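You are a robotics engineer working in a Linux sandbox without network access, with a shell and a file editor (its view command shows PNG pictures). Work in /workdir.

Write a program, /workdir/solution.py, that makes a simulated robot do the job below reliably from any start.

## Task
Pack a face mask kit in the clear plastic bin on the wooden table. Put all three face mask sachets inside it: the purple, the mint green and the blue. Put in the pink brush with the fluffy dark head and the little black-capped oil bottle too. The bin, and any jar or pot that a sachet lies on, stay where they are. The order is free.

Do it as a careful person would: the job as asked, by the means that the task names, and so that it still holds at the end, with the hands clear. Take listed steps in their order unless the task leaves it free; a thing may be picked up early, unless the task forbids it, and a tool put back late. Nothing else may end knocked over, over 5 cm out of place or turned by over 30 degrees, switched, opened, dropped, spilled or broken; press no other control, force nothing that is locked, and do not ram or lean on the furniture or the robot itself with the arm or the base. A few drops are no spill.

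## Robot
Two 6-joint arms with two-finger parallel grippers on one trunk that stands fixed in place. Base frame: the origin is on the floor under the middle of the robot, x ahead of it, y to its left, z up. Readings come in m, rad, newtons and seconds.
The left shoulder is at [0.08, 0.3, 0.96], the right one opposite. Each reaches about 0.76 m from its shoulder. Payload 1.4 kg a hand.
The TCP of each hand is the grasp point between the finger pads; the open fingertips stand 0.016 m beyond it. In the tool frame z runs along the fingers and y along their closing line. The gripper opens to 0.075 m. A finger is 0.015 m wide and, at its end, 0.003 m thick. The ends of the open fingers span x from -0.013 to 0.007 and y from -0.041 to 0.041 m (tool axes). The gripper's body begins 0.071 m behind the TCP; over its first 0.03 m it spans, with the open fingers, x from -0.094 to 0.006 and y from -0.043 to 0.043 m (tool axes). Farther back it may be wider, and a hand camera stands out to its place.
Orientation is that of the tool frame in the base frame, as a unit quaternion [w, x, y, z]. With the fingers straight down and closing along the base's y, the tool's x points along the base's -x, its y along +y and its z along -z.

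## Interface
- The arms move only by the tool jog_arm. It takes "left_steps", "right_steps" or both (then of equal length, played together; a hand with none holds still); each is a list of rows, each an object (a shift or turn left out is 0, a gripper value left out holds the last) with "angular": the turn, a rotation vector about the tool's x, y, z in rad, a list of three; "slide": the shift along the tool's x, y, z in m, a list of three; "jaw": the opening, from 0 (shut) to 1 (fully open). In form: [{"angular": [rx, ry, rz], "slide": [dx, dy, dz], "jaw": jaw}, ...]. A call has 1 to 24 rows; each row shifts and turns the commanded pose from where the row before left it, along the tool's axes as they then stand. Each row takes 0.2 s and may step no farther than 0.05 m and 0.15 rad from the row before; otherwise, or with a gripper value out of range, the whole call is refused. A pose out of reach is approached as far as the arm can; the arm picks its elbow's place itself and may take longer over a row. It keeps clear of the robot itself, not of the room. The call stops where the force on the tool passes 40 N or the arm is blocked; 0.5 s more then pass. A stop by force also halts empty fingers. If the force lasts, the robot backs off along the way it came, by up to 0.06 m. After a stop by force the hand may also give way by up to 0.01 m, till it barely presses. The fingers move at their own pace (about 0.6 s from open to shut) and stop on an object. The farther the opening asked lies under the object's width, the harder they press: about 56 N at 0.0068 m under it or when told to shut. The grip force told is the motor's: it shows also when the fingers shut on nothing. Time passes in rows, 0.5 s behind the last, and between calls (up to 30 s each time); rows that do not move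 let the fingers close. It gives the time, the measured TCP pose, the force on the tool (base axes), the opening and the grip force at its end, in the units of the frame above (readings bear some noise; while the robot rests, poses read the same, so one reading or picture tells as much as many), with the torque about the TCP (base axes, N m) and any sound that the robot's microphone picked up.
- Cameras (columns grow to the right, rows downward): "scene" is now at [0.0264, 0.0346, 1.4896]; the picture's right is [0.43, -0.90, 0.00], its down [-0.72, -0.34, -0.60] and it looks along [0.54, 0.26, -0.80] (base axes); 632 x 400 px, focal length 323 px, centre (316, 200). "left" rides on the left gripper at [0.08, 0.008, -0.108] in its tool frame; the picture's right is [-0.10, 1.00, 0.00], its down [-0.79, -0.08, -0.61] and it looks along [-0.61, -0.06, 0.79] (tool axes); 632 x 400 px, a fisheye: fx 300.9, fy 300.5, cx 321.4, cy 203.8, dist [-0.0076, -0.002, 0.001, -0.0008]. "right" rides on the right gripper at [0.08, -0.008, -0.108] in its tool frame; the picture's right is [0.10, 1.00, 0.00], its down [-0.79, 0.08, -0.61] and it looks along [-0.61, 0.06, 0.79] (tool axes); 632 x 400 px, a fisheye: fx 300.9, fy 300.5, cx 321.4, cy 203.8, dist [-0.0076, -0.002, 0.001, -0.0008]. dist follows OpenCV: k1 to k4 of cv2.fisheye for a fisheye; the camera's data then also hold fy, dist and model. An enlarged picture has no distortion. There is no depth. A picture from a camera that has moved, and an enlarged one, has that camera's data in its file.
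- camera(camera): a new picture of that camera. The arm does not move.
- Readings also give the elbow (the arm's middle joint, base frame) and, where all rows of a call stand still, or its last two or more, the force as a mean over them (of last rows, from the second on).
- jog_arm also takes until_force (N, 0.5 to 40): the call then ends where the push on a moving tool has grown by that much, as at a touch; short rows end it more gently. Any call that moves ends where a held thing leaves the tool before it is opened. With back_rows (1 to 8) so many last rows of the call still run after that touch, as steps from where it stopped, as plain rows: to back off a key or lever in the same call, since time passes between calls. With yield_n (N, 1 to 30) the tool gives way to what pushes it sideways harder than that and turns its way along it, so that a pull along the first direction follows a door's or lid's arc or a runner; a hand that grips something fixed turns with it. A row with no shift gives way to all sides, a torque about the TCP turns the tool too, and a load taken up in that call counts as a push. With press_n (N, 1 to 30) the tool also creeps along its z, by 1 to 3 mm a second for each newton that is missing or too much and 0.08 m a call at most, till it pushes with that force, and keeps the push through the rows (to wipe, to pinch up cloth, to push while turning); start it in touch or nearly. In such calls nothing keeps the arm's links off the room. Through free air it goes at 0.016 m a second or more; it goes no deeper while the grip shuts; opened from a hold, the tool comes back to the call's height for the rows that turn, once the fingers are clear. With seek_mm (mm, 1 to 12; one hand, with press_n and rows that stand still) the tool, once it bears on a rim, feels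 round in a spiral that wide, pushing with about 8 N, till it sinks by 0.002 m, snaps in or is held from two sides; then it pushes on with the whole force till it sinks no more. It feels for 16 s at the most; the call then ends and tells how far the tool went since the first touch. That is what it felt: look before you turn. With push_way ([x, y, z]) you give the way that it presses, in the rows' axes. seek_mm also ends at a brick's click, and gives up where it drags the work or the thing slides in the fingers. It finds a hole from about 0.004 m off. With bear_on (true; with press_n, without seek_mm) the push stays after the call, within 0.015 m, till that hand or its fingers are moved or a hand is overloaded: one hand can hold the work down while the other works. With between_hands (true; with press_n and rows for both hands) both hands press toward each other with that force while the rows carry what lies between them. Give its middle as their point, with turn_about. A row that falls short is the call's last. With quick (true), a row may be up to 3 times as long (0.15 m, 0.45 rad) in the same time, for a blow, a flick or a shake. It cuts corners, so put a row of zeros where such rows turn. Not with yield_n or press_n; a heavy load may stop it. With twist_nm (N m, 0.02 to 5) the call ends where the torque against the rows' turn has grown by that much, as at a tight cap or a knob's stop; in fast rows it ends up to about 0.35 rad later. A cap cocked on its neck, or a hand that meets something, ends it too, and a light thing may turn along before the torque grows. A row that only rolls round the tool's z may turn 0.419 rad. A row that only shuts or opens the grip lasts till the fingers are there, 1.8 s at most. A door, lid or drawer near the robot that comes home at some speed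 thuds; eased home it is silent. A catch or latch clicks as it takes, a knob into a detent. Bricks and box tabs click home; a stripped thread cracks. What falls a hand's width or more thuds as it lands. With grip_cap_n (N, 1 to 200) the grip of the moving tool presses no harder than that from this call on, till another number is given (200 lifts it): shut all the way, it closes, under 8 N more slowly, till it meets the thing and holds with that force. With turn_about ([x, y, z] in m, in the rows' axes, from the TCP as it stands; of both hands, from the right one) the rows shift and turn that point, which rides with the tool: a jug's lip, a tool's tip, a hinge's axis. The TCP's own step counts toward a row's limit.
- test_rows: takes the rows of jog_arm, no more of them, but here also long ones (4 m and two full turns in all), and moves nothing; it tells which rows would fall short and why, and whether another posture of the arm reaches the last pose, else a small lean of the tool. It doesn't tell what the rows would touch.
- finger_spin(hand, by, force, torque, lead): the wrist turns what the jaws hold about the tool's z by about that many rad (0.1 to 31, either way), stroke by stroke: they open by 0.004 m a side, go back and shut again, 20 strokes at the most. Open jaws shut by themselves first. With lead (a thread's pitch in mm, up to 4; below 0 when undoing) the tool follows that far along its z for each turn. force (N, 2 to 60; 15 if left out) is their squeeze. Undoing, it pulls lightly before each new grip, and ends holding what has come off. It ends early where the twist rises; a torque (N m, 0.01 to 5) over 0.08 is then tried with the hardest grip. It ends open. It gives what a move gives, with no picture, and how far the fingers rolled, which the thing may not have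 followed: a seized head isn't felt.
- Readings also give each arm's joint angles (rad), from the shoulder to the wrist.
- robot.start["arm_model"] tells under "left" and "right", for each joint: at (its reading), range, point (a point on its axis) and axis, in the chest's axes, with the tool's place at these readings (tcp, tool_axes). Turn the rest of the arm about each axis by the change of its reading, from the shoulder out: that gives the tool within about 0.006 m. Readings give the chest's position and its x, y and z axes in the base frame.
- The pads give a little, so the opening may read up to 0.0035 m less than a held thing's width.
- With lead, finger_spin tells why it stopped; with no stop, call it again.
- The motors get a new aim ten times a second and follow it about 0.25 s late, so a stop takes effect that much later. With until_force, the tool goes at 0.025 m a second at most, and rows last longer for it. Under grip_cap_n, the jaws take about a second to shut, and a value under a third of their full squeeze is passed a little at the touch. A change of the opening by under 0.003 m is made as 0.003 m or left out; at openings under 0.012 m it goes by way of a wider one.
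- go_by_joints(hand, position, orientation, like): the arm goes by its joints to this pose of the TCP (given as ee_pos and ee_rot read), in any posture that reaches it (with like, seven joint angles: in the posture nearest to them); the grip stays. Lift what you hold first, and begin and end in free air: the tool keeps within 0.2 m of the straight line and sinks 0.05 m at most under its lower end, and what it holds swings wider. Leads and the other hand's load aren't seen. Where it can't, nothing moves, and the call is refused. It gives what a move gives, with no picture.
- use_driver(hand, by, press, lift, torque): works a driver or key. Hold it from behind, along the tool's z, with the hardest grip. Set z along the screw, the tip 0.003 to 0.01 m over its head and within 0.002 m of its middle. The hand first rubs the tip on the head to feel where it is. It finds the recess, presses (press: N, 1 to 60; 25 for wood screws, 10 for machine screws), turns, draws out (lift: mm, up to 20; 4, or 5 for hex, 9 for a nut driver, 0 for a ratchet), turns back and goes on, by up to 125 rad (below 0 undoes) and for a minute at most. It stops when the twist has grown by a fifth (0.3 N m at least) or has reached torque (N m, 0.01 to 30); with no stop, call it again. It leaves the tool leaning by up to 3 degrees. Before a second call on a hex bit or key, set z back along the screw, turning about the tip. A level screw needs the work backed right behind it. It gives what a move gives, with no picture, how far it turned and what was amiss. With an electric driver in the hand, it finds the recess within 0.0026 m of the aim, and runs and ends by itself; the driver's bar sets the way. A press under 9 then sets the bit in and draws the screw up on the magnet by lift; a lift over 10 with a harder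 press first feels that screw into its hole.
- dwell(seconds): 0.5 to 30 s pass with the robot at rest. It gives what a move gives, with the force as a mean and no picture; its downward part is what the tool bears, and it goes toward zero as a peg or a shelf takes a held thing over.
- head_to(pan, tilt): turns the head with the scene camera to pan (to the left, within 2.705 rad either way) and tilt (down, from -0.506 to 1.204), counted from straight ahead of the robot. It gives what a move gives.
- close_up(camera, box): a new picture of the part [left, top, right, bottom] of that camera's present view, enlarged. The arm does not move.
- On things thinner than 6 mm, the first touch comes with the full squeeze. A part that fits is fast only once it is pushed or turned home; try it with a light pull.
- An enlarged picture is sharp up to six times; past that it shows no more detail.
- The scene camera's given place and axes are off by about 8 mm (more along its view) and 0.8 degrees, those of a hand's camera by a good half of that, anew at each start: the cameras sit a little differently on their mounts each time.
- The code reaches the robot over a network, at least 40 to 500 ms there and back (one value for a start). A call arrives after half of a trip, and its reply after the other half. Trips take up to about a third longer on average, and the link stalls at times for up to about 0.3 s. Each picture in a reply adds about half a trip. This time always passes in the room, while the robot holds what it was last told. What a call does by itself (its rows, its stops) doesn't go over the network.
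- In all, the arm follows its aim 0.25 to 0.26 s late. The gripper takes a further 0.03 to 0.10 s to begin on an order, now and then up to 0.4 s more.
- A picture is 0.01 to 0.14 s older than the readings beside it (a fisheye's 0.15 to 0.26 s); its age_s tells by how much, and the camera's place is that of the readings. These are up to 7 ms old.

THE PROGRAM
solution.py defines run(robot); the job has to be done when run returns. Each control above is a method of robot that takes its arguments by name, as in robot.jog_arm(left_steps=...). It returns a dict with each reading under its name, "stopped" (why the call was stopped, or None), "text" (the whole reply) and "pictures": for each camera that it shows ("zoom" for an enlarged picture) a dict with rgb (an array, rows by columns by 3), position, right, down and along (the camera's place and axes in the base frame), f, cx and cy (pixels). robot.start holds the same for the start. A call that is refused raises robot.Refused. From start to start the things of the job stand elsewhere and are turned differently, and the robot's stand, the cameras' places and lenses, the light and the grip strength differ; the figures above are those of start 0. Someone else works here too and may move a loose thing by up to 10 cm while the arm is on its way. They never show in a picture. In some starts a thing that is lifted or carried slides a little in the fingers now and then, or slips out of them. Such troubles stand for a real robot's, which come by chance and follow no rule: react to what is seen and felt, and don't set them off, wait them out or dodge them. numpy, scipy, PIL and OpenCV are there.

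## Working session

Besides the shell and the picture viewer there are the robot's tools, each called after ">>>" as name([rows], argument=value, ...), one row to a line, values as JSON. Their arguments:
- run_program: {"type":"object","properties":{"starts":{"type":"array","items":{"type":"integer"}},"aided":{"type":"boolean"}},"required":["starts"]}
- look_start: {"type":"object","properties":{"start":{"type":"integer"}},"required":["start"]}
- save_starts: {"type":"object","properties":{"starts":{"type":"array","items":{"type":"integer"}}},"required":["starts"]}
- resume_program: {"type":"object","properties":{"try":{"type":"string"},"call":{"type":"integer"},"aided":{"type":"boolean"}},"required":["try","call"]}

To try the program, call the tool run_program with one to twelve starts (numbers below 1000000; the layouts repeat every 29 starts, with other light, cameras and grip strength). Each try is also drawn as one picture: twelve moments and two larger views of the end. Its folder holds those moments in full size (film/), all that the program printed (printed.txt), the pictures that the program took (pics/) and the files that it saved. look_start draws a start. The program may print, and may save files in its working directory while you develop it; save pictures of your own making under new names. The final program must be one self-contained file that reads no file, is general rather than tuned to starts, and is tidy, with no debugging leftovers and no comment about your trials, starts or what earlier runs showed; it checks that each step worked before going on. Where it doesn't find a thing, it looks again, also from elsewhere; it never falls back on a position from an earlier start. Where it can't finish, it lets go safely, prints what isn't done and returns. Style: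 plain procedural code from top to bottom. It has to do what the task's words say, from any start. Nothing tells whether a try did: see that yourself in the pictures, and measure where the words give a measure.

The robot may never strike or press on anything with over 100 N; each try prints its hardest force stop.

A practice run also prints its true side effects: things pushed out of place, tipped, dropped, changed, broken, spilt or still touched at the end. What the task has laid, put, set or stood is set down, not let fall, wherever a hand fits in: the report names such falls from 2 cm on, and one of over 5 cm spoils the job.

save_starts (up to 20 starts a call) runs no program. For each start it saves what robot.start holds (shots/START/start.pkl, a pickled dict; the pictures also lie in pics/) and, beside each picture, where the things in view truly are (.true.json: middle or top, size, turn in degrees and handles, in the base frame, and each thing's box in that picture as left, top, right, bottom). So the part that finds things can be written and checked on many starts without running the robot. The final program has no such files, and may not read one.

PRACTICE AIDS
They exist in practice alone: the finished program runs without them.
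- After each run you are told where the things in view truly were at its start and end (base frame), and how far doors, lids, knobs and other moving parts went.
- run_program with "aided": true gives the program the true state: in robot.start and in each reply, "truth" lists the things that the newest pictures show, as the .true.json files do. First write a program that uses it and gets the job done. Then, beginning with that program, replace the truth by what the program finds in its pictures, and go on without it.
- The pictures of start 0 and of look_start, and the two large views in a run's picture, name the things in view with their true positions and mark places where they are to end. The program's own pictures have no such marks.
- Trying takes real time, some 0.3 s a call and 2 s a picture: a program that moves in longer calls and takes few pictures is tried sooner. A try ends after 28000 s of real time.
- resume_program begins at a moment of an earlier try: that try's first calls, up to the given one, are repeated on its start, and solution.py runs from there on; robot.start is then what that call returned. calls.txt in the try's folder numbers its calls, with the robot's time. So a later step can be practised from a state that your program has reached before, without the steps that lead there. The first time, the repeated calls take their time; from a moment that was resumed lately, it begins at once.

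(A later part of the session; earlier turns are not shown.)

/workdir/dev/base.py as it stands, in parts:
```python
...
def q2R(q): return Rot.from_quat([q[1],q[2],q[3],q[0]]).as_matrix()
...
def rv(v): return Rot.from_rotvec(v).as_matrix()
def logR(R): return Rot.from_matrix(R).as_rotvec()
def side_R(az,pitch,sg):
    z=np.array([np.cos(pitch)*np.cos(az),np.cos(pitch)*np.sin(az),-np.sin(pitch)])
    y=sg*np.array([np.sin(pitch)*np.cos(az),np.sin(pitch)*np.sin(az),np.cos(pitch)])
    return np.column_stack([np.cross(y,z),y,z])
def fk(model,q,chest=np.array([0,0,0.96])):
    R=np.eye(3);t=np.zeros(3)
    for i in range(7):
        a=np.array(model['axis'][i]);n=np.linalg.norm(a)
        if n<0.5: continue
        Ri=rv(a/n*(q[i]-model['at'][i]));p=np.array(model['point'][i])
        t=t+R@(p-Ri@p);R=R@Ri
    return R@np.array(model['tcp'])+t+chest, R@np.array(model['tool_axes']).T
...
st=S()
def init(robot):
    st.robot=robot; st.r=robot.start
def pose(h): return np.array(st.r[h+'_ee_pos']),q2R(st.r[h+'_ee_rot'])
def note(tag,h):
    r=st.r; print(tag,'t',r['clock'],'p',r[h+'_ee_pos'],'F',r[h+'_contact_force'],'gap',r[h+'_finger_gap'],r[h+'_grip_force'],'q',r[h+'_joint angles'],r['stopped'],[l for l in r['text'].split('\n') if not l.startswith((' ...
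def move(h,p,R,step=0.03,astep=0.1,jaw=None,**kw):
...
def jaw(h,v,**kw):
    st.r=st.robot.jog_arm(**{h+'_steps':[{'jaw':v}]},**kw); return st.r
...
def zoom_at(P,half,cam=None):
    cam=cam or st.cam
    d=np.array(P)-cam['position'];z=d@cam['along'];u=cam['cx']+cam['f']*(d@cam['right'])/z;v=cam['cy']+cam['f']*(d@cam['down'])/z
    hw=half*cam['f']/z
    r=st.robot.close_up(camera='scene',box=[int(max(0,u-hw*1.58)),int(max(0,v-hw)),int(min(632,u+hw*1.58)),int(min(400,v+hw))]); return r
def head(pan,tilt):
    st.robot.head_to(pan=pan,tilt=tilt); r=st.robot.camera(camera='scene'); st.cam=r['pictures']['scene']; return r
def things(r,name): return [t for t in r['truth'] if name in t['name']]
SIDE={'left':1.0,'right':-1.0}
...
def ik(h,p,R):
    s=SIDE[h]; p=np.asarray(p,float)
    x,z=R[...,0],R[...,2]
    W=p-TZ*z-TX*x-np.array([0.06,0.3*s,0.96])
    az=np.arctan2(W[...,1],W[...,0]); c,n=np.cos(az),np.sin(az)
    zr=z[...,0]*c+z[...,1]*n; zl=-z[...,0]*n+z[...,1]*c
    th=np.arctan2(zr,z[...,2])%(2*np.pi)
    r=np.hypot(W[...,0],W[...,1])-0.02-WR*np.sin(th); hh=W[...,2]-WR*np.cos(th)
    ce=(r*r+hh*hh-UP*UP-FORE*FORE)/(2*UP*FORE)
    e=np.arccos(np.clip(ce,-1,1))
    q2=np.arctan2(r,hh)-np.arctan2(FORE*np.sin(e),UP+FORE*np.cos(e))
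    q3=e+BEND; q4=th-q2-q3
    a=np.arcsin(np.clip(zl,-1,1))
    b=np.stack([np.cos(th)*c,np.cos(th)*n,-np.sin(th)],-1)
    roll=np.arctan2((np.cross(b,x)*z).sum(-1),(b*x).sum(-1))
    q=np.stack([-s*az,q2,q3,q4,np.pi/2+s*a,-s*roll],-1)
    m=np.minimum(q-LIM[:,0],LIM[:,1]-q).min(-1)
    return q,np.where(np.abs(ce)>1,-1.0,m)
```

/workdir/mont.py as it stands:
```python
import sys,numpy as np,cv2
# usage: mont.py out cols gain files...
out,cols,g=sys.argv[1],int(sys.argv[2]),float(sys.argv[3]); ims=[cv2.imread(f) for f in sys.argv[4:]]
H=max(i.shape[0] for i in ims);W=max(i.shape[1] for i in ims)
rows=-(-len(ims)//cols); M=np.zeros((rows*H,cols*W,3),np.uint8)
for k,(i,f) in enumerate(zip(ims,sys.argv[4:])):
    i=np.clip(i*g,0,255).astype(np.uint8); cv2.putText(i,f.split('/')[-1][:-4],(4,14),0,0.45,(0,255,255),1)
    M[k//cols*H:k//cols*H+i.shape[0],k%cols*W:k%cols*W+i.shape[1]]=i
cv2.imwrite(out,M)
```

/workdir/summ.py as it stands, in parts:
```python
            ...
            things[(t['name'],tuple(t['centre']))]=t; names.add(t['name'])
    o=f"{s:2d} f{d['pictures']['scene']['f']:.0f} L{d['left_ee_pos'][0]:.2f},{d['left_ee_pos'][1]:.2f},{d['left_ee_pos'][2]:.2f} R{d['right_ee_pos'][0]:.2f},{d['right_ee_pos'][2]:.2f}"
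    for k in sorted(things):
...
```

```bash
cd /workdir; sed -i 's/q3=e+BEND; q4=th-q2-q3/q3=e+BEND; q4=(th-q2-q3+np.pi)%(2*np.pi)-np.pi/' dev/base.py
cat dev/base.py > solution.py; cat >> solution.py <<'E'
def gj2(h,p,R):
    p0,R0=pose(h); q0=np.delete(st.r[h+'_joint angles'],2); q1,m=ik(h,p,R)
    M=st.robot.start['arm_model'][h]
    n=int(np.ceil(max(np.abs(q1-q0).max(),0.01)/0.07)); rows=[]
    P=[fk(M,np.insert(q0+(q1-q0)*i/n,2,0)) for i in range(n+1)]
    for (a,A),(b,B) in zip(P,P[1:]): rows.append({'slide':(A.T@(b-a)).tolist(),'angular':logR(A.T@B).tolist()})
    for i in range(0,n,24): st.r=st.robot.jog_arm(**{h+'_steps':rows[i:i+24]},quick=True)
    move(h,p,R)
def run(robot):
    init(robot); log=[]
    for h in('left','right'):
        p,R=pose(h); move(h,p+[0,0,0.1],R)
    gj2('left',[0.2,0.6,1.1],side_R(1.1,0.7,-1)@rv([0,0,1.57]))
    log.append(('scene',head(0.2,0.9)))
    for t in things(log[-1][1],'sachet')+things(log[-1][1],'bin'): log.append(('z',zoom_at(t['centre'],0.12)))
    T=[np.array(t['centre']) for t in things(log[0][1],'sachet')]; T.sort(key=lambda c:c[1])
    c=st.cam; P=np.array([0.4,-0.05,1.1]); v=P-c['position']; v/=np.linalg.norm(v)
    z=np.array([np.cos(1.2),np.sin(1.2),0]); z-=v*(z@v); z/=np.linalg.norm(z)
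    for k,R in enumerate([np.column_stack([v,np.cross(z,v),z]),np.column_stack([np.cross(-v,z),-v,z])]):
        gj2('right',P+0.08*z,R)
        note('gj','right')
        for j in (1,0)[:2-k]:
            jaw('right',j); r=zoom_at(P,0.1); log.append(('grip',r))
            log.append(('gripc',robot.camera(camera='right')))
    jaw('right',1)
    rng=np.random.default_rng(1)
    for h in ('right','left'):
        n=0
        while n<9:
            t=T[0] if h=='right' else T[1+n%2]
            R=side_R(rng.uniform(-1.2,1.2),rng.uniform(0.4,1.5),1)@rv([0,0,rng.uniform(-3.14,3.14)])
            look=R@np.array([-0.35,0,0.93]); 
            if look[2]>-0.6: continue
            p=t-look*0.3-R@[0.08,0,-0.108]
            if p[2]<0.97 or p[2]>1.06 or ik(h,p,R)[1]<0.1: continue
            gj2(h,p,R); note('cal',h); robot.dwell(seconds=0.5); log.append((h,robot.camera(camera=h))); n+=1
        if h=='right': gj2('right',[0.35,-0.45,1.1],side_R(-0.5,0.7,-1)@rv([0,0,1.57]))
    pickle.dump(log,open('log.pkl','wb'))
E
```

```text
(no output)
```

>>> run_program(starts=[6,35], aided=true)

```text
start 6: the program ran to its end; ended at 188 s after 107 calls; force stops 0; side effects: none; picture: runs/005_start6/film.png
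truly, at the start (base frame, m): face mask sachet middle [0.61, -0.148, 0.855], turned -90.0 degrees; clear organiser bin middle [0.461, 0.042, 0.837], turned -69.0 degrees; face mask sachet middle [0.71, 0.262, 0.897], turned -90.0 degrees; face mask sachet middle [0.53, 0.312, 0.855], turned -90.0 degrees; makeup brush middle [0.401, 0.329, 0.816], turned 72.0 degrees; oil dropper bottle middle [0.42, -0.118, 0.84], turned -90.0 degrees; lid middle [0.53, 0.312, 0.848], turned -90.0 degrees; face cream jar middle [0.53, 0.312, 0.825], turned -90.0 degrees; lid middle [0.42, -0.118, 0.874], turned -90.0 degrees; lid middle [0.61, -0.148, 0.848], turned -90.0 degrees; clay mask jar middle [0.61, -0.148, 0.825], turned -90.0 degrees; cotton bud pot middle [0.71, 0.262, 0.847], turned -90.0 degrees
truly, at the end (base frame, m): face mask sachet middle [0.61, -0.148, 0.855], turned -90.0 degrees; clear organiser bin middle [0.461, 0.042, 0.837], turned -69.0 degrees; face mask sachet middle [0.71, 0.262, 0.897], turned -90.0 degrees; face mask sachet middle [0.53, 0.312, 0.855], turned -90.0 degrees; makeup brush middle [0.401, 0.329, 0.816], turned 72.0 degrees; oil dropper bottle middle [0.42, -0.118, 0.84], turned -90.0 degrees; cotton bud pot middle [0.71, 0.262, 0.847], turned -90.0 degrees; lid middle [0.42, -0.118, 0.874], turned -90.0 degrees
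, -0.672] None []
gj t 30.6 p [0.4215, 0.0259, 1.1104] F [-5.2, -1.2, -0.1] gap 0.0 44.0 q [0.421, 0.218, 0.0, 2.025, -0.829, 0.703, 0.925] None []
cal t 39.9 p [0.5178, -0.2072, 0.9876] F [-3.8, 1.2, -0.9] gap 0.075 0.0 q [-0.052, 0.379, 0.0, 1.58, 0.66, 1.059, 1.183] None []
cal t 52.4 p [0.5228, -0.0712, 0.98] F [0.0, -0.9, -0.5] gap 0.075 0.0 q [0.764, 0.841, 0.0, 1.011, 1.176, 2.447, -1.721] None []
cal t 59.0 p [0.5122, -0.1194, 0.9935] F [1.9, 1.9, -1.2] gap 0.075 0.0 q [0.613, 0.752, 0.0, 0.892, 1.201, 2.142, -0.642] None []
cal t 68.5 p [0.5329, -0.2174, 0.9932] F [-1.2, 0.5, -1.5] gap 0.075 0.1 q [-0.099, 0.518, 0.0, 1.365, 0.852, 0.963, 1.22] None []
cal t 73.1 p [0.5265, -0.1719, 1.0058] F [-6.3, -0.9, -3.1] gap 0.075 0.0 q [0.147, 0.583, 0.0, 1.026, 1.107, 1.401, 0.778] None []
cal t 78.5 p [0.5027, -0.1138, 0.9843] F [-5.3, -3.0, -2.0] gap 0.075 0.1 q [0.508, 0.642, 0.0, 0.993, 1.122, 2.005, 0.461] None []
cal t 85.9 p [0.5371, -0.1096, 1.0047] F [2.1, 1.3, -2.1] gap 0.075 0.1 q [0.375, 0.59, 0.0, 1.019, 1.157, 1.806, 1.813] None []
cal t 99.1 p [0.522, -0.2156, 0.9886] F [5.6, 1.4, 2.8] gap 0.075 0.0 q [0.22, 0.258, 0.0, 1.628, 0.641, 1.433, -1.276] None []
cal t 103.1 p [0.5297, -0.2271, 0.9871] F [-0.7, -0.4, 0.5] gap 0.075 0.0 q [0.136, 0.375, 0.0, 1.424, 0.806, 1.293, -1.065] None []
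cal t 117.8 p [0.6188, 0.1658, 1.0067] F [0.7, 0.0, 0.2] gap 0.075 0.1 q [0.522, 1.021, 0.0, 0.686, 1.094, 2.569, -1.871] None []
cal t 123.7 p [0.4607, 0.3166, 1.0115] F [3.8, -1.8, 1.4] gap 0.075 0.1 q [0.133, 0.194, 0.0, 1.567, 1.012, 1.737, -1.302] None []
cal t 135.8 p [0.6028, 0.2887, 1.0312] F [-7.7, -1.9, -3.0] gap 0.075 0.1 q [-0.176, 0.564, 0.0, 1.171, 0.77, 1.159, 1.449] None []
cal t 147.7 p [0.4483, 0.3602, 1.0003] F [6.2, 2.8, 3.0] gap 0.075 0.1 q [-0.136, 0.129, 0.0, 1.648, 0.948, 1.365, -1.255] None []
cal t 158.8 p [0.6065, 0.2659, 1.0338] F [-9.2, -0.5, -4.7] gap 0.075 0.1 q [-0.072, 0.698, 0.0, 0.824, 1.037, 1.368, 1.162] None []
cal t 163.7 p [0.4632, 0.3076, 1.012] F [3.0, -0.1, 0.1] gap 0.075 0.0 q [-0.169, 0.347, 0.0, 1.325, 1.189, 1.414, 0.923] None []
cal t 174.9 p [0.5935, 0.3015, 1.0202] F [1.3, 0.6, 2.7] gap 0.075 0.0 q [0.066, 0.37, 0.0, 1.477, 0.529, 1.531, -1.475] None []
cal t 180.6 p [0.485, 0.2886, 1.0193] F [-1.9, 2.3, 1.0] gap 0.075 0.0 q [0.244, 0.513, 0.0, 1.107, 1.354, 1.899, -1.131] None []
cal t 186.3 p [0.6089, 0.2853, 1.034] F [8.0, -2.1, 1.3] gap 0.075 0.1 q [0.126, 0.426, 0.0, 1.368, 0.648, 1.651, -1.955] None []

start 35: the program ran to its end; ended at 168 s after 107 calls; force stops 0; side effects: none; picture: runs/005_start35/film.png
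truly, at the start (base frame, m): face mask sachet middle [0.61, -0.148, 0.855], turned -90.0 degrees; clear organiser bin middle [0.461, 0.042, 0.837], turned -69.0 degrees; face mask sachet middle [0.71, 0.262, 0.897], turned -90.0 degrees; face mask sachet middle [0.53, 0.312, 0.855], turned -90.0 degrees; makeup brush middle [0.401, 0.329, 0.816], turned 72.0 degrees; oil dropper bottle middle [0.42, -0.118, 0.84], turned -90.0 degrees; lid middle [0.53, 0.312, 0.848], turned -90.0 degrees; face cream jar middle [0.53, 0.312, 0.825], turned -90.0 degrees; lid middle [0.42, -0.118, 0.874], turned -90.0 degrees; lid middle [0.61, -0.148, 0.848], turned -90.0 degrees; clay mask jar middle [0.61, -0.148, 0.825], turned -90.0 degrees; cotton bud pot middle [0.71, 0.262, 0.847], turned -90.0 degrees
truly, at the end (base frame, m): face mask sachet middle [0.61, -0.148, 0.855], turned -90.0 degrees; clear organiser bin middle [0.461, 0.042, 0.837], turned -69.0 degrees; face mask sachet middle [0.71, 0.262, 0.897], turned -90.0 degrees; face mask sachet middle [0.53, 0.312, 0.855], turned -90.0 degrees; makeup brush middle [0.401, 0.329, 0.816], turned 72.0 degrees; oil dropper bottle middle [0.42, -0.118, 0.84], turned -90.0 degrees; cotton bud pot middle [0.71, 0.262, 0.847], turned -90.0 degrees; lid middle [0.42, -0.118, 0.874], turned -90.0 degrees
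.665] None []
gj t 26.5 p [0.4219, 0.027, 1.1077] F [-5.4, -1.6, -0.5] gap 0.0 40.5 q [0.424, 0.218, 0.0, 2.026, -0.817, 0.71, 0.92] None []
cal t 34.8 p [0.5188, -0.2072, 0.9888] F [-2.1, -0.2, -1.9] gap 0.075 0.1 q [-0.054, 0.377, 0.0, 1.578, 0.656, 1.058, 1.182] None []
cal t 46.4 p [0.5227, -0.0719, 0.9834] F [5.0, 6.3, 2.3] gap 0.075 0.0 q [0.766, 0.841, 0.0, 1.002, 1.185, 2.454, -1.717] None []
cal t 52.2 p [0.5123, -0.1197, 0.9914] F [0.7, 1.3, -2.2] gap 0.075 0.0 q [0.613, 0.75, 0.0, 0.902, 1.192, 2.142, -0.648] None []
cal t 60.8 p [0.5335, -0.2184, 0.9933] F [2.8, -0.2, -0.7] gap 0.075 0.0 q [-0.099, 0.52, 0.0, 1.361, 0.853, 0.967, 1.22] None []
cal t 64.9 p [0.5262, -0.1721, 1.008] F [0.4, 0.0, 2.4] gap 0.075 0.1 q [0.148, 0.578, 0.0, 1.026, 1.107, 1.408, 0.785] None []
cal t 69.4 p [0.5016, -0.1134, 0.9849] F [-10.5, -7.0, -4.7] gap 0.075 0.0 q [0.506, 0.637, 0.0, 0.998, 1.121, 1.998, 0.463] None []
cal t 76.0 p [0.5377, -0.1103, 1.0076] F [-1.8, 0.4, -2.0] gap 0.075 0.1 q [0.37, 0.586, 0.0, 1.016, 1.157, 1.798, 1.812] None []
cal t 88.3 p [0.5213, -0.2157, 0.9877] F [8.2, 1.2, 1.4] gap 0.075 0.1 q [0.22, 0.26, 0.0, 1.628, 0.648, 1.431, -1.283] None []
cal t 91.7 p [0.529, -0.2278, 0.9855] F [-5.2, -0.4, -3.1] gap 0.075 0.1 q [0.133, 0.374, 0.0, 1.433, 0.803, 1.288, -1.066] None []
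cal t 105.1 p [0.6182, 0.1649, 1.003] F [-11.6, 10.7, -1.5] gap 0.075 0.1 q [0.524, 1.018, 0.0, 0.709, 1.079, 2.569, -1.869] None []
cal t 110.3 p [0.4612, 0.3169, 1.0116] F [-1.6, -0.4, -1.9] gap 0.075 0.1 q [0.131, 0.195, 0.0, 1.566, 1.012, 1.735, -1.302] None []
cal t 121.4 p [0.6037, 0.2889, 1.0314] F [-11.1, -2.1, -3.4] gap 0.075 0.0 q [-0.176, 0.569, 0.0, 1.161, 0.775, 1.157, 1.445] None []
cal t 132.6 p [0.4496, 0.3603, 0.9997] F [0.4, 1.0, -1.0] gap 0.075 0.0 q [-0.136, 0.133, 0.0, 1.648, 0.941, 1.367, -1.244] None []
cal t 142.7 p [0.6044, 0.2656, 1.0379] F [-2.4, -0.6, -1.3] gap 0.075 0.0 q [-0.072, 0.679, 0.0, 0.843, 1.03, 1.37, 1.169] None []
cal t 146.7 p [0.4648, 0.3081, 1.012] F [0.3, -0.9, -2.7] gap 0.075 0.0 q [-0.171, 0.351, 0.0, 1.321, 1.187, 1.415, 0.93] None []
cal t 156.8 p [0.5937, 0.3025, 1.0193] F [-5.6, 1.0, -0.6] gap 0.075 0.1 q [0.063, 0.365, 0.0, 1.489, 0.515, 1.525, -1.478] None []
cal t 162.1 p [0.485, 0.2887, 1.0173] F [7.5, -2.2, 3.3] gap 0.075 0.1 q [0.243, 0.518, 0.0, 1.105, 1.354, 1.895, -1.127] None []
cal t 167.3 p [0.6081, 0.286, 1.0344] F [5.1, -0.9, 1.7] gap 0.075 0.1 q [0.122, 0.424, 0.0, 1.367, 0.653, 1.646, -1.957] None []
```

```bash
cd /workdir; ls runs/005_start6; p=runs/005_start6/pics; ls $p | grep png | tr '\n' ' '; python3 mont.py m.png 2 2.2 $(ls $p/*.png | sed -n 9,14p)
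```

```text
calls.txt
film
film.png
log.pkl
pics
printed.txt
solution.py
000_left.png 000_right.png 000_scene.png 007_scene.png 008_zoom.png 009_zoom.png 010_zoom.png 011_zoom.png 017_zoom.png 018_right.png 021_zoom.png 022_right.png 027_zoom.png 028_right.png 034_right.png 041_right.png 046_right.png 052_right.png 057_right.png 062_right.png 067_right.png 074_right.png 079_right.png 087_left.png 092_left.png 098_left.png 104_left.png 110_left.png 115_left.png 121_left.png 125_left.png 130_left.png 
```

View /workdir/m.png

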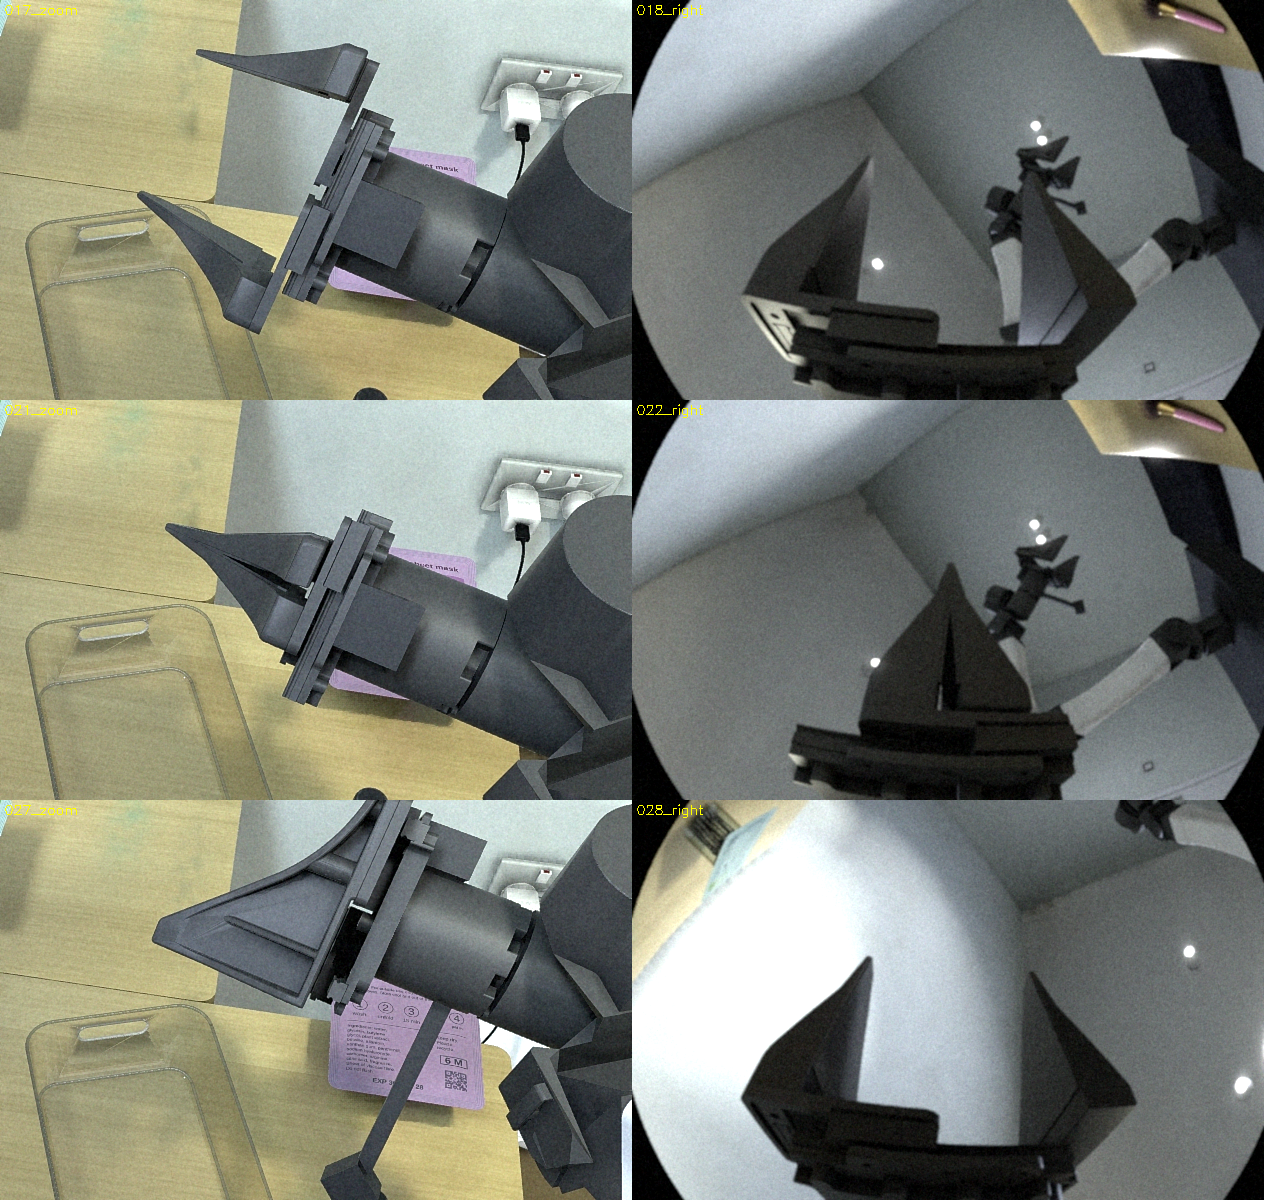

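```bash
cd /workdir; cat >> dev/base.py <<'E'
def project(cam,P):
    d=np.asarray(P,float)-cam['position']
    x,y,z=d@cam['right'],d@cam['down'],d@cam['along']
    if 'dist' in cam:
        r=np.hypot(x,y)+1e-12; t=np.arctan2(r,z); k=cam['dist']; t2=t*t
        s=t*(1+t2*(k[0]+t2*(k[1]+t2*(k[2]+t2*k[3]))))/r
    else: s=1/np.maximum(z,1e-6)
    return np.stack([cam['cx']+cam['f']*x*s,cam['cy']+cam.get('fy',cam['f'])*y*s],-1)
def rays(cam,uv):
    uv=np.asarray(uv,float)
    x=(uv[...,0]-cam['cx'])/cam['f'];y=(uv[...,1]-cam['cy'])/cam.get('fy',cam['f']);z=np.ones_like(x)
    if 'dist' in cam:
        r=np.hypot(x,y)+1e-12;t=r.copy();k=cam['dist']
        for _ in range(5):
            t2=t*t;t=r/(1+t2*(k[0]+t2*(k[1]+t2*(k[2]+t2*k[3]))))
        x,y,z=x*np.sin(t)/r,y*np.sin(t)/r,np.cos(t)
    d=x[...,None]*cam['right']+y[...,None]*cam['down']+z[...,None]*cam['along']
    return d/np.linalg.norm(d,axis=-1,keepdims=True)
def on_plane(cam,uv,z):
    d=rays(cam,uv); return cam['position']+d*((z-cam['position'][2])/d[...,2])[...,None]
def sample(cam,P,img=None):
    uv=project(cam,P).astype(np.float32)
    return cv2.remap(cam['rgb'] if img is None else img,uv[...,0],uv[...,1],cv2.INTER_LINEAR)
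E
cat > t.py <<'E'
exec(open('dev/base.py').read())
log=pickle.load(open('runs/005_start6/log.pkl','rb'))
G=[r for k,r in log if k=='grip']; Gc=[r for k,r in log if k=='gripc']
print(G[0].keys())
out=[]
for i,ax in((1,1),(2,0)):
    r=Gc[i]; cam=G[i]['pictures']['zoom']; p=np.array(r['right_ee_pos']);R=q2R(r['right_ee_rot'])
    zz,aa=np.meshgrid(np.arange(0.03,-0.2,-0.00025),np.arange(-0.11,0.11,0.00025))
    P=p+zz[...,None]*R[:,2]+aa[...,None]*R[:,ax]
    im=np.clip(sample(cam,P)*2.2,0,255).astype(np.uint8)[...,::-1].copy()
    for z in np.arange(0.02,-0.2,-0.02):
        u=int((0.03-z)/0.00025); cv2.line(im,(u,0),(u,2000),(0,255,0),1); cv2.putText(im,f'{z*1000:.0f}',(u+2,12),0,0.45,(0,255,255),1)
    for a in np.arange(-0.1,0.11,0.02):
        v=int((a+0.11)/0.00025); cv2.line(im,(0,v),(2000,v),(0,255,0),1); cv2.putText(im,f'{a*1000:.0f}',(2,v-2),0,0.45,(0,255,255),1)
    out.append(im)
cv2.imwrite('m.png',np.hstack(out))
E
python3 t.py; p=runs/005_start6/pics; python3 mont.py m2.png 3 1.5 $(ls $p/*.png | sed -n '15,17p;24,29p')
```

```text
dict_keys(['stopped', 'text', '3.74 times; it has an f, cx and cy of its own', 'truth', 'pictures'])Traceback (most recent call last):
  File "/workdir/t.py", line 7, in <module>
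    r=Gc[i]; cam=G[i]['pictures']['zoom']; p=np.array(r['right_ee_pos']);R=q2R(r['right_ee_rot'])
                                                      ~^^^^^^^^^^^^^^^^
KeyError: 'right_ee_pos'
```

View /workdir/m.png

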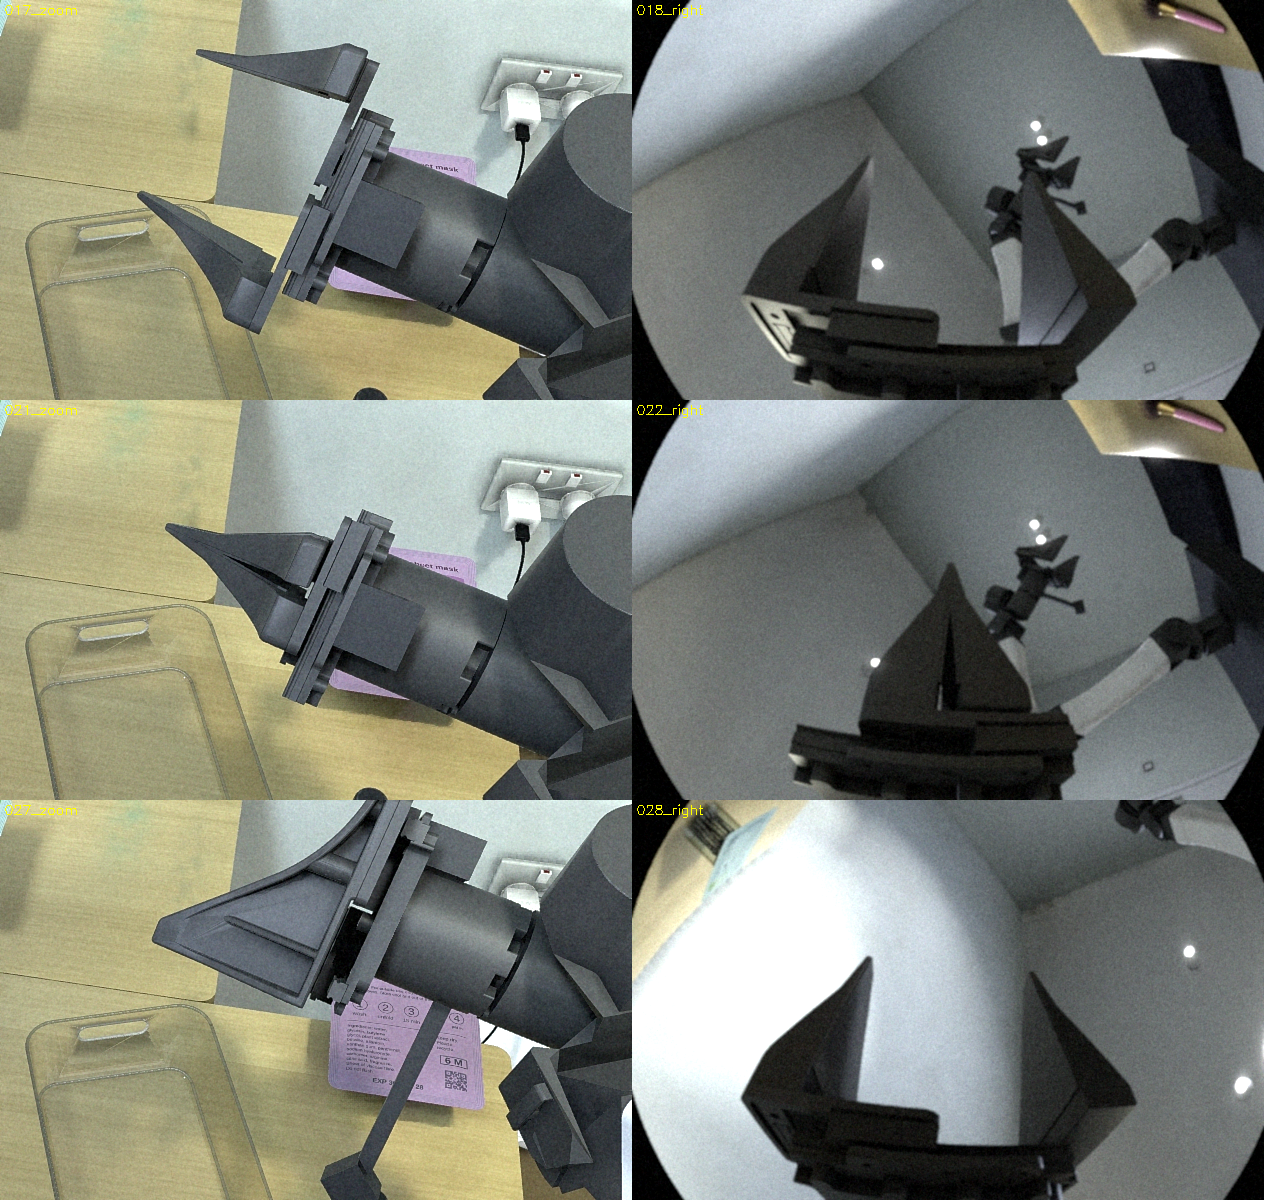

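View /workdir/m2.png

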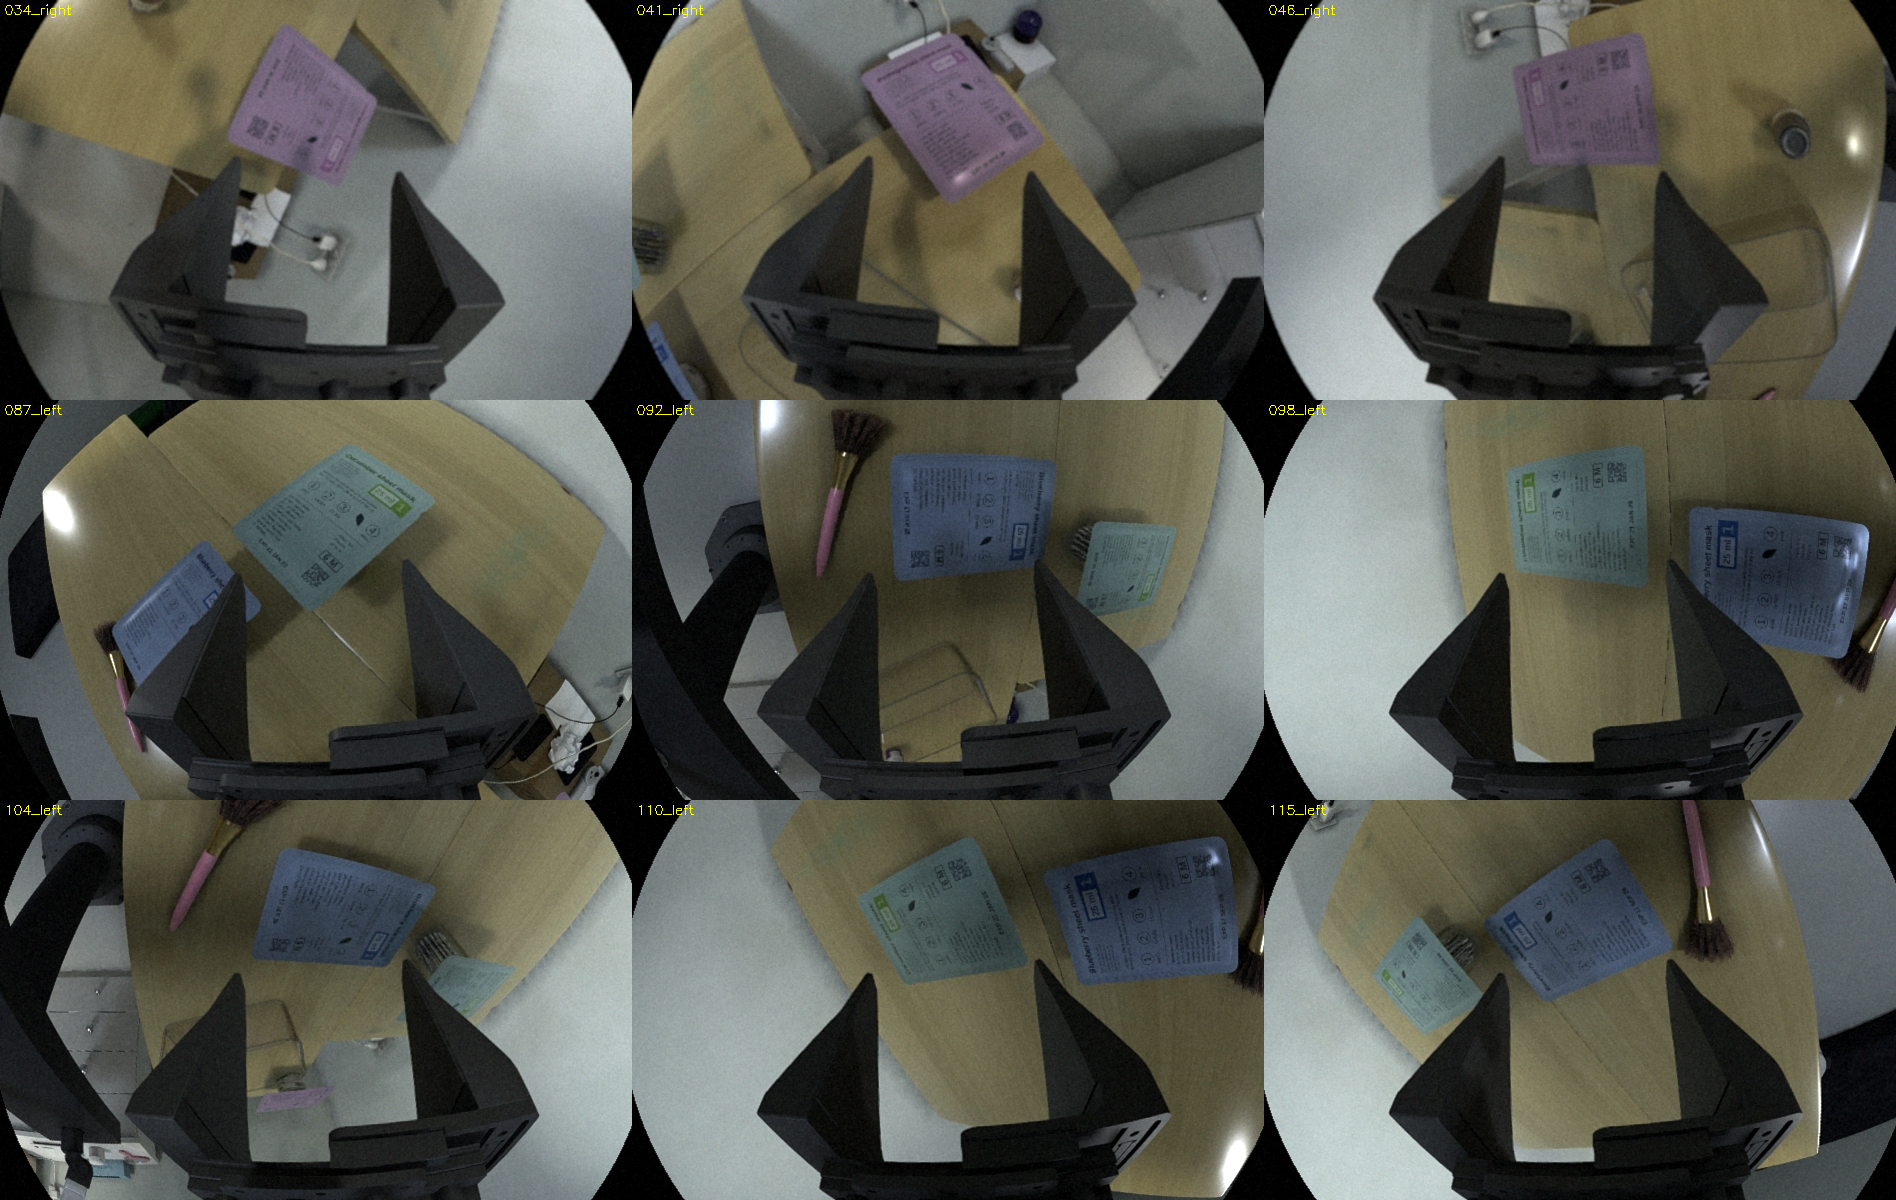

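```bash
cd /workdir; cat > t.py <<'E'
exec(open('dev/base.py').read())
from scipy.optimize import least_squares
d=pickle.load(open('shots/6/start.pkl','rb'))
def camR(c): return np.column_stack([c['right'],c['down'],c['along']])
MT={}
for h in SIDE:
    R=q2R(d[h+'_ee_rot']);c=d['pictures'][h]; MT[h]=(R.T@(c['position']-d[h+'_ee_pos']),R.T@camR(c)); print(h,MT[h])
def tool(h,c):
    R=camR(c)@MT[h][1].T; return c['position']-R@MT[h][0],R
log=pickle.load(open('runs/005_start6/log.pkl','rb'))
G=[r for k,r in log if k=='grip']; Gc=[r for k,r in log if k=='gripc']
out=[]
for i,ax in((1,1),(2,0)):
    cam=G[i]['pictures']['zoom']; p,R=tool('right',Gc[i]['pictures']['right'])
    zz,aa=np.meshgrid(np.arange(0.03,-0.2,-0.0003),np.arange(-0.11,0.11,0.0003))
    P=p+zz[...,None]*R[:,2]+aa[...,None]*R[:,ax]
    im=np.clip(sample(cam,P)*2.2,0,255).astype(np.uint8)[...,::-1].copy()
    for z in np.arange(0.02,-0.2,-0.02):
        u=int((0.03-z)/0.0003); cv2.line(im,(u,0),(u,2000),(0,255,0),1); cv2.putText(im,f'{z*1000:.0f}',(u+2,12),0,0.45,(0,255,255),1)
    for a in np.arange(-0.1,0.11,0.02):
        v=int((a+0.11)/0.0003); cv2.line(im,(0,v),(2000,v),(0,255,0),1); cv2.putText(im,f'{a*1000:.0f}',(2,v-2),0,0.45,(0,255,255),1)
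    out.append(im)
cv2.imwrite('m.png',np.hstack(out))
SA={'p':[0.61,-0.148,0.8555],'m':[0.71,0.262,0.8975],'b':[0.53,0.312,0.8555]}
def masks(rgb):
    f=cv2.GaussianBlur(rgb.astype(np.float32),(0,0),1.0)+2; r,g,b=np.log(f).transpose(2,0,1)
    ok=f.max(2)>30
    return {'p':ok&(r-g>0.12)&(b-g>0.08),'b':ok&(b-r>0.3)&(b-g>0.15),'m':ok&(g-r>0.16)&(g-b>-0.05)&(g-b<0.2)}
def sd(P,c):
    q=np.abs(P[:,:2]-c[:2])-np.array([0.079,0.0575])+0.006
    return np.linalg.norm(np.maximum(q,0),axis=1)+np.minimum(q.max(1),0)-0.006
for run in ('005_start6','005_start35'):
  log=pickle.load(open(f'runs/{run}/log.pkl','rb'))
  for h,r in log:
    if h not in SIDE: continue
    c=r['pictures'][h]; M=masks(c['rgb']); p,R=tool(h,c); pts={}
    for k in ('p' if h=='right' else 'mb'):
        m=cv2.morphologyEx(M[k].astype(np.uint8),cv2.MORPH_OPEN,np.ones((3,3)))
        cs=cv2.findContours(m,cv2.RETR_EXTERNAL,cv2.CHAIN_APPROX_NONE)[0]
        if not cs: continue
        cc=max(cs,key=cv2.contourArea)
        if cv2.contourArea(cc)>3000: pts[k]=cc[:,0].astype(float)
    def res(x):
        Q=rv(x[3:]); c2=dict(c,position=p+x[:3]+Q@(c['position']-p),**{a:Q@c[a] for a in('right','down','along')})
        return np.concatenate([sd(on_plane(c2,u,SA[k][2]-0.001),np.array(SA[k]))+0.0004 for k,u in pts.items()])
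    if not pts: continue
    s=least_squares(res,np.zeros(6),loss='soft_l1',f_scale=0.003,x_scale=[.01]*3+[.05]*3); s=least_squares(res,s.x,loss='cauchy',f_scale=0.0007,x_scale=[.01]*3+[.05]*3)
    print(h[0],''.join(pts),'res %.1f'%(np.median(np.abs(s.fun))*1e3),'dp',(s.x[:3]*1e3).round(0),'dp tool',(R.T@s.x[:3]*1e3).round(0),'w',np.degrees(s.x[3:]).round(1),'w tool',np.degrees(R.T@s.x[3:]).round(1),'q',ik(h,p,R)[0].round(1))
E
python3 t.py
```

```text
left (array([ 0.0798,  0.0092, -0.1074]), array([[-0.0951, -0.7873, -0.6091],
       [ 0.9954, -0.0745, -0.0589],
       [ 0.0011, -0.612 ,  0.7908]]))
right (array([ 0.0794, -0.0085, -0.107 ]), array([[ 0.0997, -0.7869, -0.6091],
       [ 0.995 ,  0.0782,  0.0617],
       [-0.001 , -0.6122,  0.7907]]))
r p res 3.3 dp [-11.  -8.  32.] dp tool [  6.   9. -33.] w [1.  0.8 2.2] w tool [ 0.6  2.3 -0.8] q [-0.1  0.4  1.6  0.7  1.1  1.2]
r p res 0.8 dp [-8. -2.  1.] dp tool [-2.  6. -4.] w [0.8 1.1 2.4] w tool [ 1.8 -1.3 -1.7] q [ 0.8  0.8  1.   1.2  2.4 -1.7]
r p res 0.8 dp [-5. 12.  9.] dp tool [ -8.   2. -13.] w [-2.   2.1  1.9] w tool [-1.   1.  -3.2] q [ 0.6  0.7  0.9  1.2  2.1 -0.6]
r p res 3.7 dp [ -3. -26.  10.] dp tool [-16.  -2. -23.] w [ 5.7 -1.9  5.1] w tool [-2.3  7.  -2.7] q [-0.1  0.5  1.4  0.9  1.   1.2]
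r p res 0.0 dp [ 118.   81. -225.] dp tool [ -5.  30. 265.] w [ 6.4 -2.8  4.4] w tool [-7.5  2.7 -2.2] q [0.1 0.6 1.  1.1 1.4 0.8]
r p res 3.0 dp [ 20. 154.  83.] dp tool [-62. 138. -92.] w [-16.9  18.7 -11.8] w tool [20.2 18.9 -2.4] q [0.5 0.6 1.  1.1 2.  0.5]
r p res 0.0 dp [  51. -173. -245.] dp tool [-144.  -71.  258.] w [11.9 -7.  -9.2] w tool [-6.5  6.3 13.8] q [0.4 0.6 1.  1.2 1.8 1.8]
l mb res 0.5 dp [  8.   7. -20.] dp tool [-11.   0.  19.] w [ 3.6  4.6 -0.7] w tool [ 2.4 -0.2  5.4] q [ 0.5  1.   0.7  1.1  2.6 -1.9]
l mb res 0.5 dp [  2.  -0. -10.] dp tool [-1. -2. 10.] w [-1.   5.8 -1.1] w tool [ 5.8 -0.5  1.3] q [ 0.1  0.2  1.6  1.   1.7 -1.3]
l mb res 0.6 dp [  4.  -5. -20.] dp tool [-1.  9. 19.] w [1.4 4.2 0.3] w tool [-4.2 -1.4 -0.6] q [-0.2  0.6  1.2  0.8  1.2  1.4]
l b res 0.5 dp [-0. -4. -7.] dp tool [-1. -4.  7.] w [-1.6  5.2 -0.9] w tool [ 5.5  0.6 -0.6] q [-0.1  0.1  1.7  0.9  1.4 -1.3]
l mb res 0.6 dp [  2.  -0. -19.] dp tool [ 1.  9. 16.] w [1.5 4.4 0.3] w tool [-4.6  0.2 -0.1] q [-0.1  0.7  0.8  1.1  1.4  1.2]
l mb res 0.9 dp [ -2. -11. -12.] dp tool [11.  1. 12.] w [2.5 3.4 0.2] w tool [-4.2 -0.6  0.2] q [-0.2  0.4  1.3  1.2  1.4  0.9]
l mb res 0.4 dp [  6.  -1. -21.] dp tool [  1. -10.  20.] w [-1.1  5.6 -0.9] w tool [ 5.6 -1.2 -0.6] q [ 0.1  0.4  1.5  0.5  1.5 -1.5]
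l mb res 0.4 dp [ 4.  6. -6.] dp tool [3. 3. 8.] w [-0.7  6.  -0.9] w tool [5.7 0.1 2.3] q [ 0.2  0.5  1.1  1.3  1.9 -1.1]
l mb res 0.6 dp [  2.  -2. -25.] dp tool [ -9. -12.  21.] w [-0.6  5.3 -1.3] w tool [ 4.1 -3.6  0.6] q [ 0.1  0.4  1.4  0.6  1.6 -2. ]
r p res 0.4 dp [-5.  5.  3.] dp tool [ 8. -0. -3.] w [-1.3 -2.   1.9] w tool [-0.7 -0.3 -2.9] q [-0.1  0.4  1.6  0.7  1.1  1.2]
r p res 0.4 dp [ 5. -1. -4.] dp tool [-0. -2.  6.] w [-0.6  2.4  1. ] w tool [-0.5 -1.4 -2.2] q [ 0.8  0.8  1.   1.2  2.5 -1.7]
r p res 0.3 dp [ 2. -2. -1.] dp tool [ 1. -2.  2.] w [0.3 2.  2.6] w tool [-1.7 -1.1 -2.5] q [ 0.6  0.7  0.9  1.2  2.1 -0.6]
r p res 0.4 dp [-4.  3.  5.] dp tool [ 6. -0. -4.] w [-0.7 -1.8  1.8] w tool [-0.6  0.1 -2.6] q [-0.1  0.5  1.4  0.9  1.   1.2]
r p res 0.9 dp [-6. -2. 12.] dp tool [  2.   0. -14.] w [-0.7 -0.5  2.4] w tool [-0.2  0.3 -2.6] q [0.1 0.6 1.  1.1 1.4 0.8]
r p res 1.8 dp [-5.  7.  4.] dp tool [ 2.  6. -7.] w [-1.   1.3  1.1] w tool [ 0.3  1.  -1.7] q [0.5 0.6 1.  1.1 2.  0.5]
r p res 1.5 dp [-4.  8.  6.] dp tool [ 8. -0. -7.] w [0.5 0.3 2.1] w tool [ 0.   1.3 -1.8] q [0.4 0.6 1.  1.2 1.8 1.8]
r p res 6.6 dp [  4. -13.   1.] dp tool [13. -5. -2.] w [2.6 0.2 3.8] w tool [-1.1 -4.1 -1.7] q [ 0.2  0.3  1.6  0.6  1.4 -1.3]
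r p res 2.0 dp [  1. -17.  11.] dp tool [ 10. -11. -14.] w [ 0.6 -0.5  3.5] w tool [-1.3 -1.8 -2.8] q [ 0.1  0.4  1.4  0.8  1.3 -1.1]
l mb res 0.6 dp [  9.   9. -13.] dp tool [-5. -0. 18.] w [ 4.   4.2 -1.4] w tool [1.7 0.3 5.7] q [ 0.5  1.   0.7  1.1  2.6 -1.9]
l mb res 0.5 dp [ 1.  7. -8.] dp tool [ 7. -1.  9.] w [-0.5  5.3 -1.4] w tool [ 5.2 -0.3  1.7] q [ 0.1  0.2  1.6  1.   1.7 -1.3]
l mb res 0.6 dp [ -0. -11. -18.] dp tool [ 6. 12. 16.] w [ 2.   4.3 -0.3] w tool [-4.5 -1.4  0.1] q [-0.2  0.6  1.1  0.8  1.2  1.4]
l b res 0.4 dp [-2.  4. -9.] dp tool [ 7. -3.  7.] w [-1.5  4.6 -1.1] w tool [ 5.   0.4 -0.3] q [-0.1  0.1  1.7  0.9  1.4 -1.2]
l mb res 0.6 dp [ -4.  -5. -18.] dp tool [ 7. 11. 13.] w [ 1.6  4.9 -0.4] w tool [-5.1  0.7  0.4] q [-0.1  0.7  0.8  1.   1.4  1.2]
l mb res 0.5 dp [ -6. -11. -10.] dp tool [13.  3.  8.] w [ 1.4  4.5 -0.5] w tool [-4.6  1.1  0.4] q [-0.2  0.4  1.3  1.2  1.4  0.9]
l mb res 0.3 dp [  5.   7. -20.] dp tool [ 9. -9. 17.] w [-0.7  4.8 -0.8] w tool [ 4.8 -0.9 -0.3] q [ 0.1  0.4  1.5  0.5  1.5 -1.5]
l mb res 0.5 dp [ 2. 12. -4.] dp tool [10.  3.  7.] w [-0.2  5.4 -1.2] w tool [4.9 0.4 2.6] q [ 0.2  0.5  1.1  1.3  1.9 -1.1]
l mb res 0.7 dp [  3.   5. -21.] dp tool [ -1. -13.  18.] w [-0.7  4.5 -1.5] w tool [ 3.2 -3.4  0.7] q [ 0.1  0.4  1.4  0.6  1.6 -2. ]
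```

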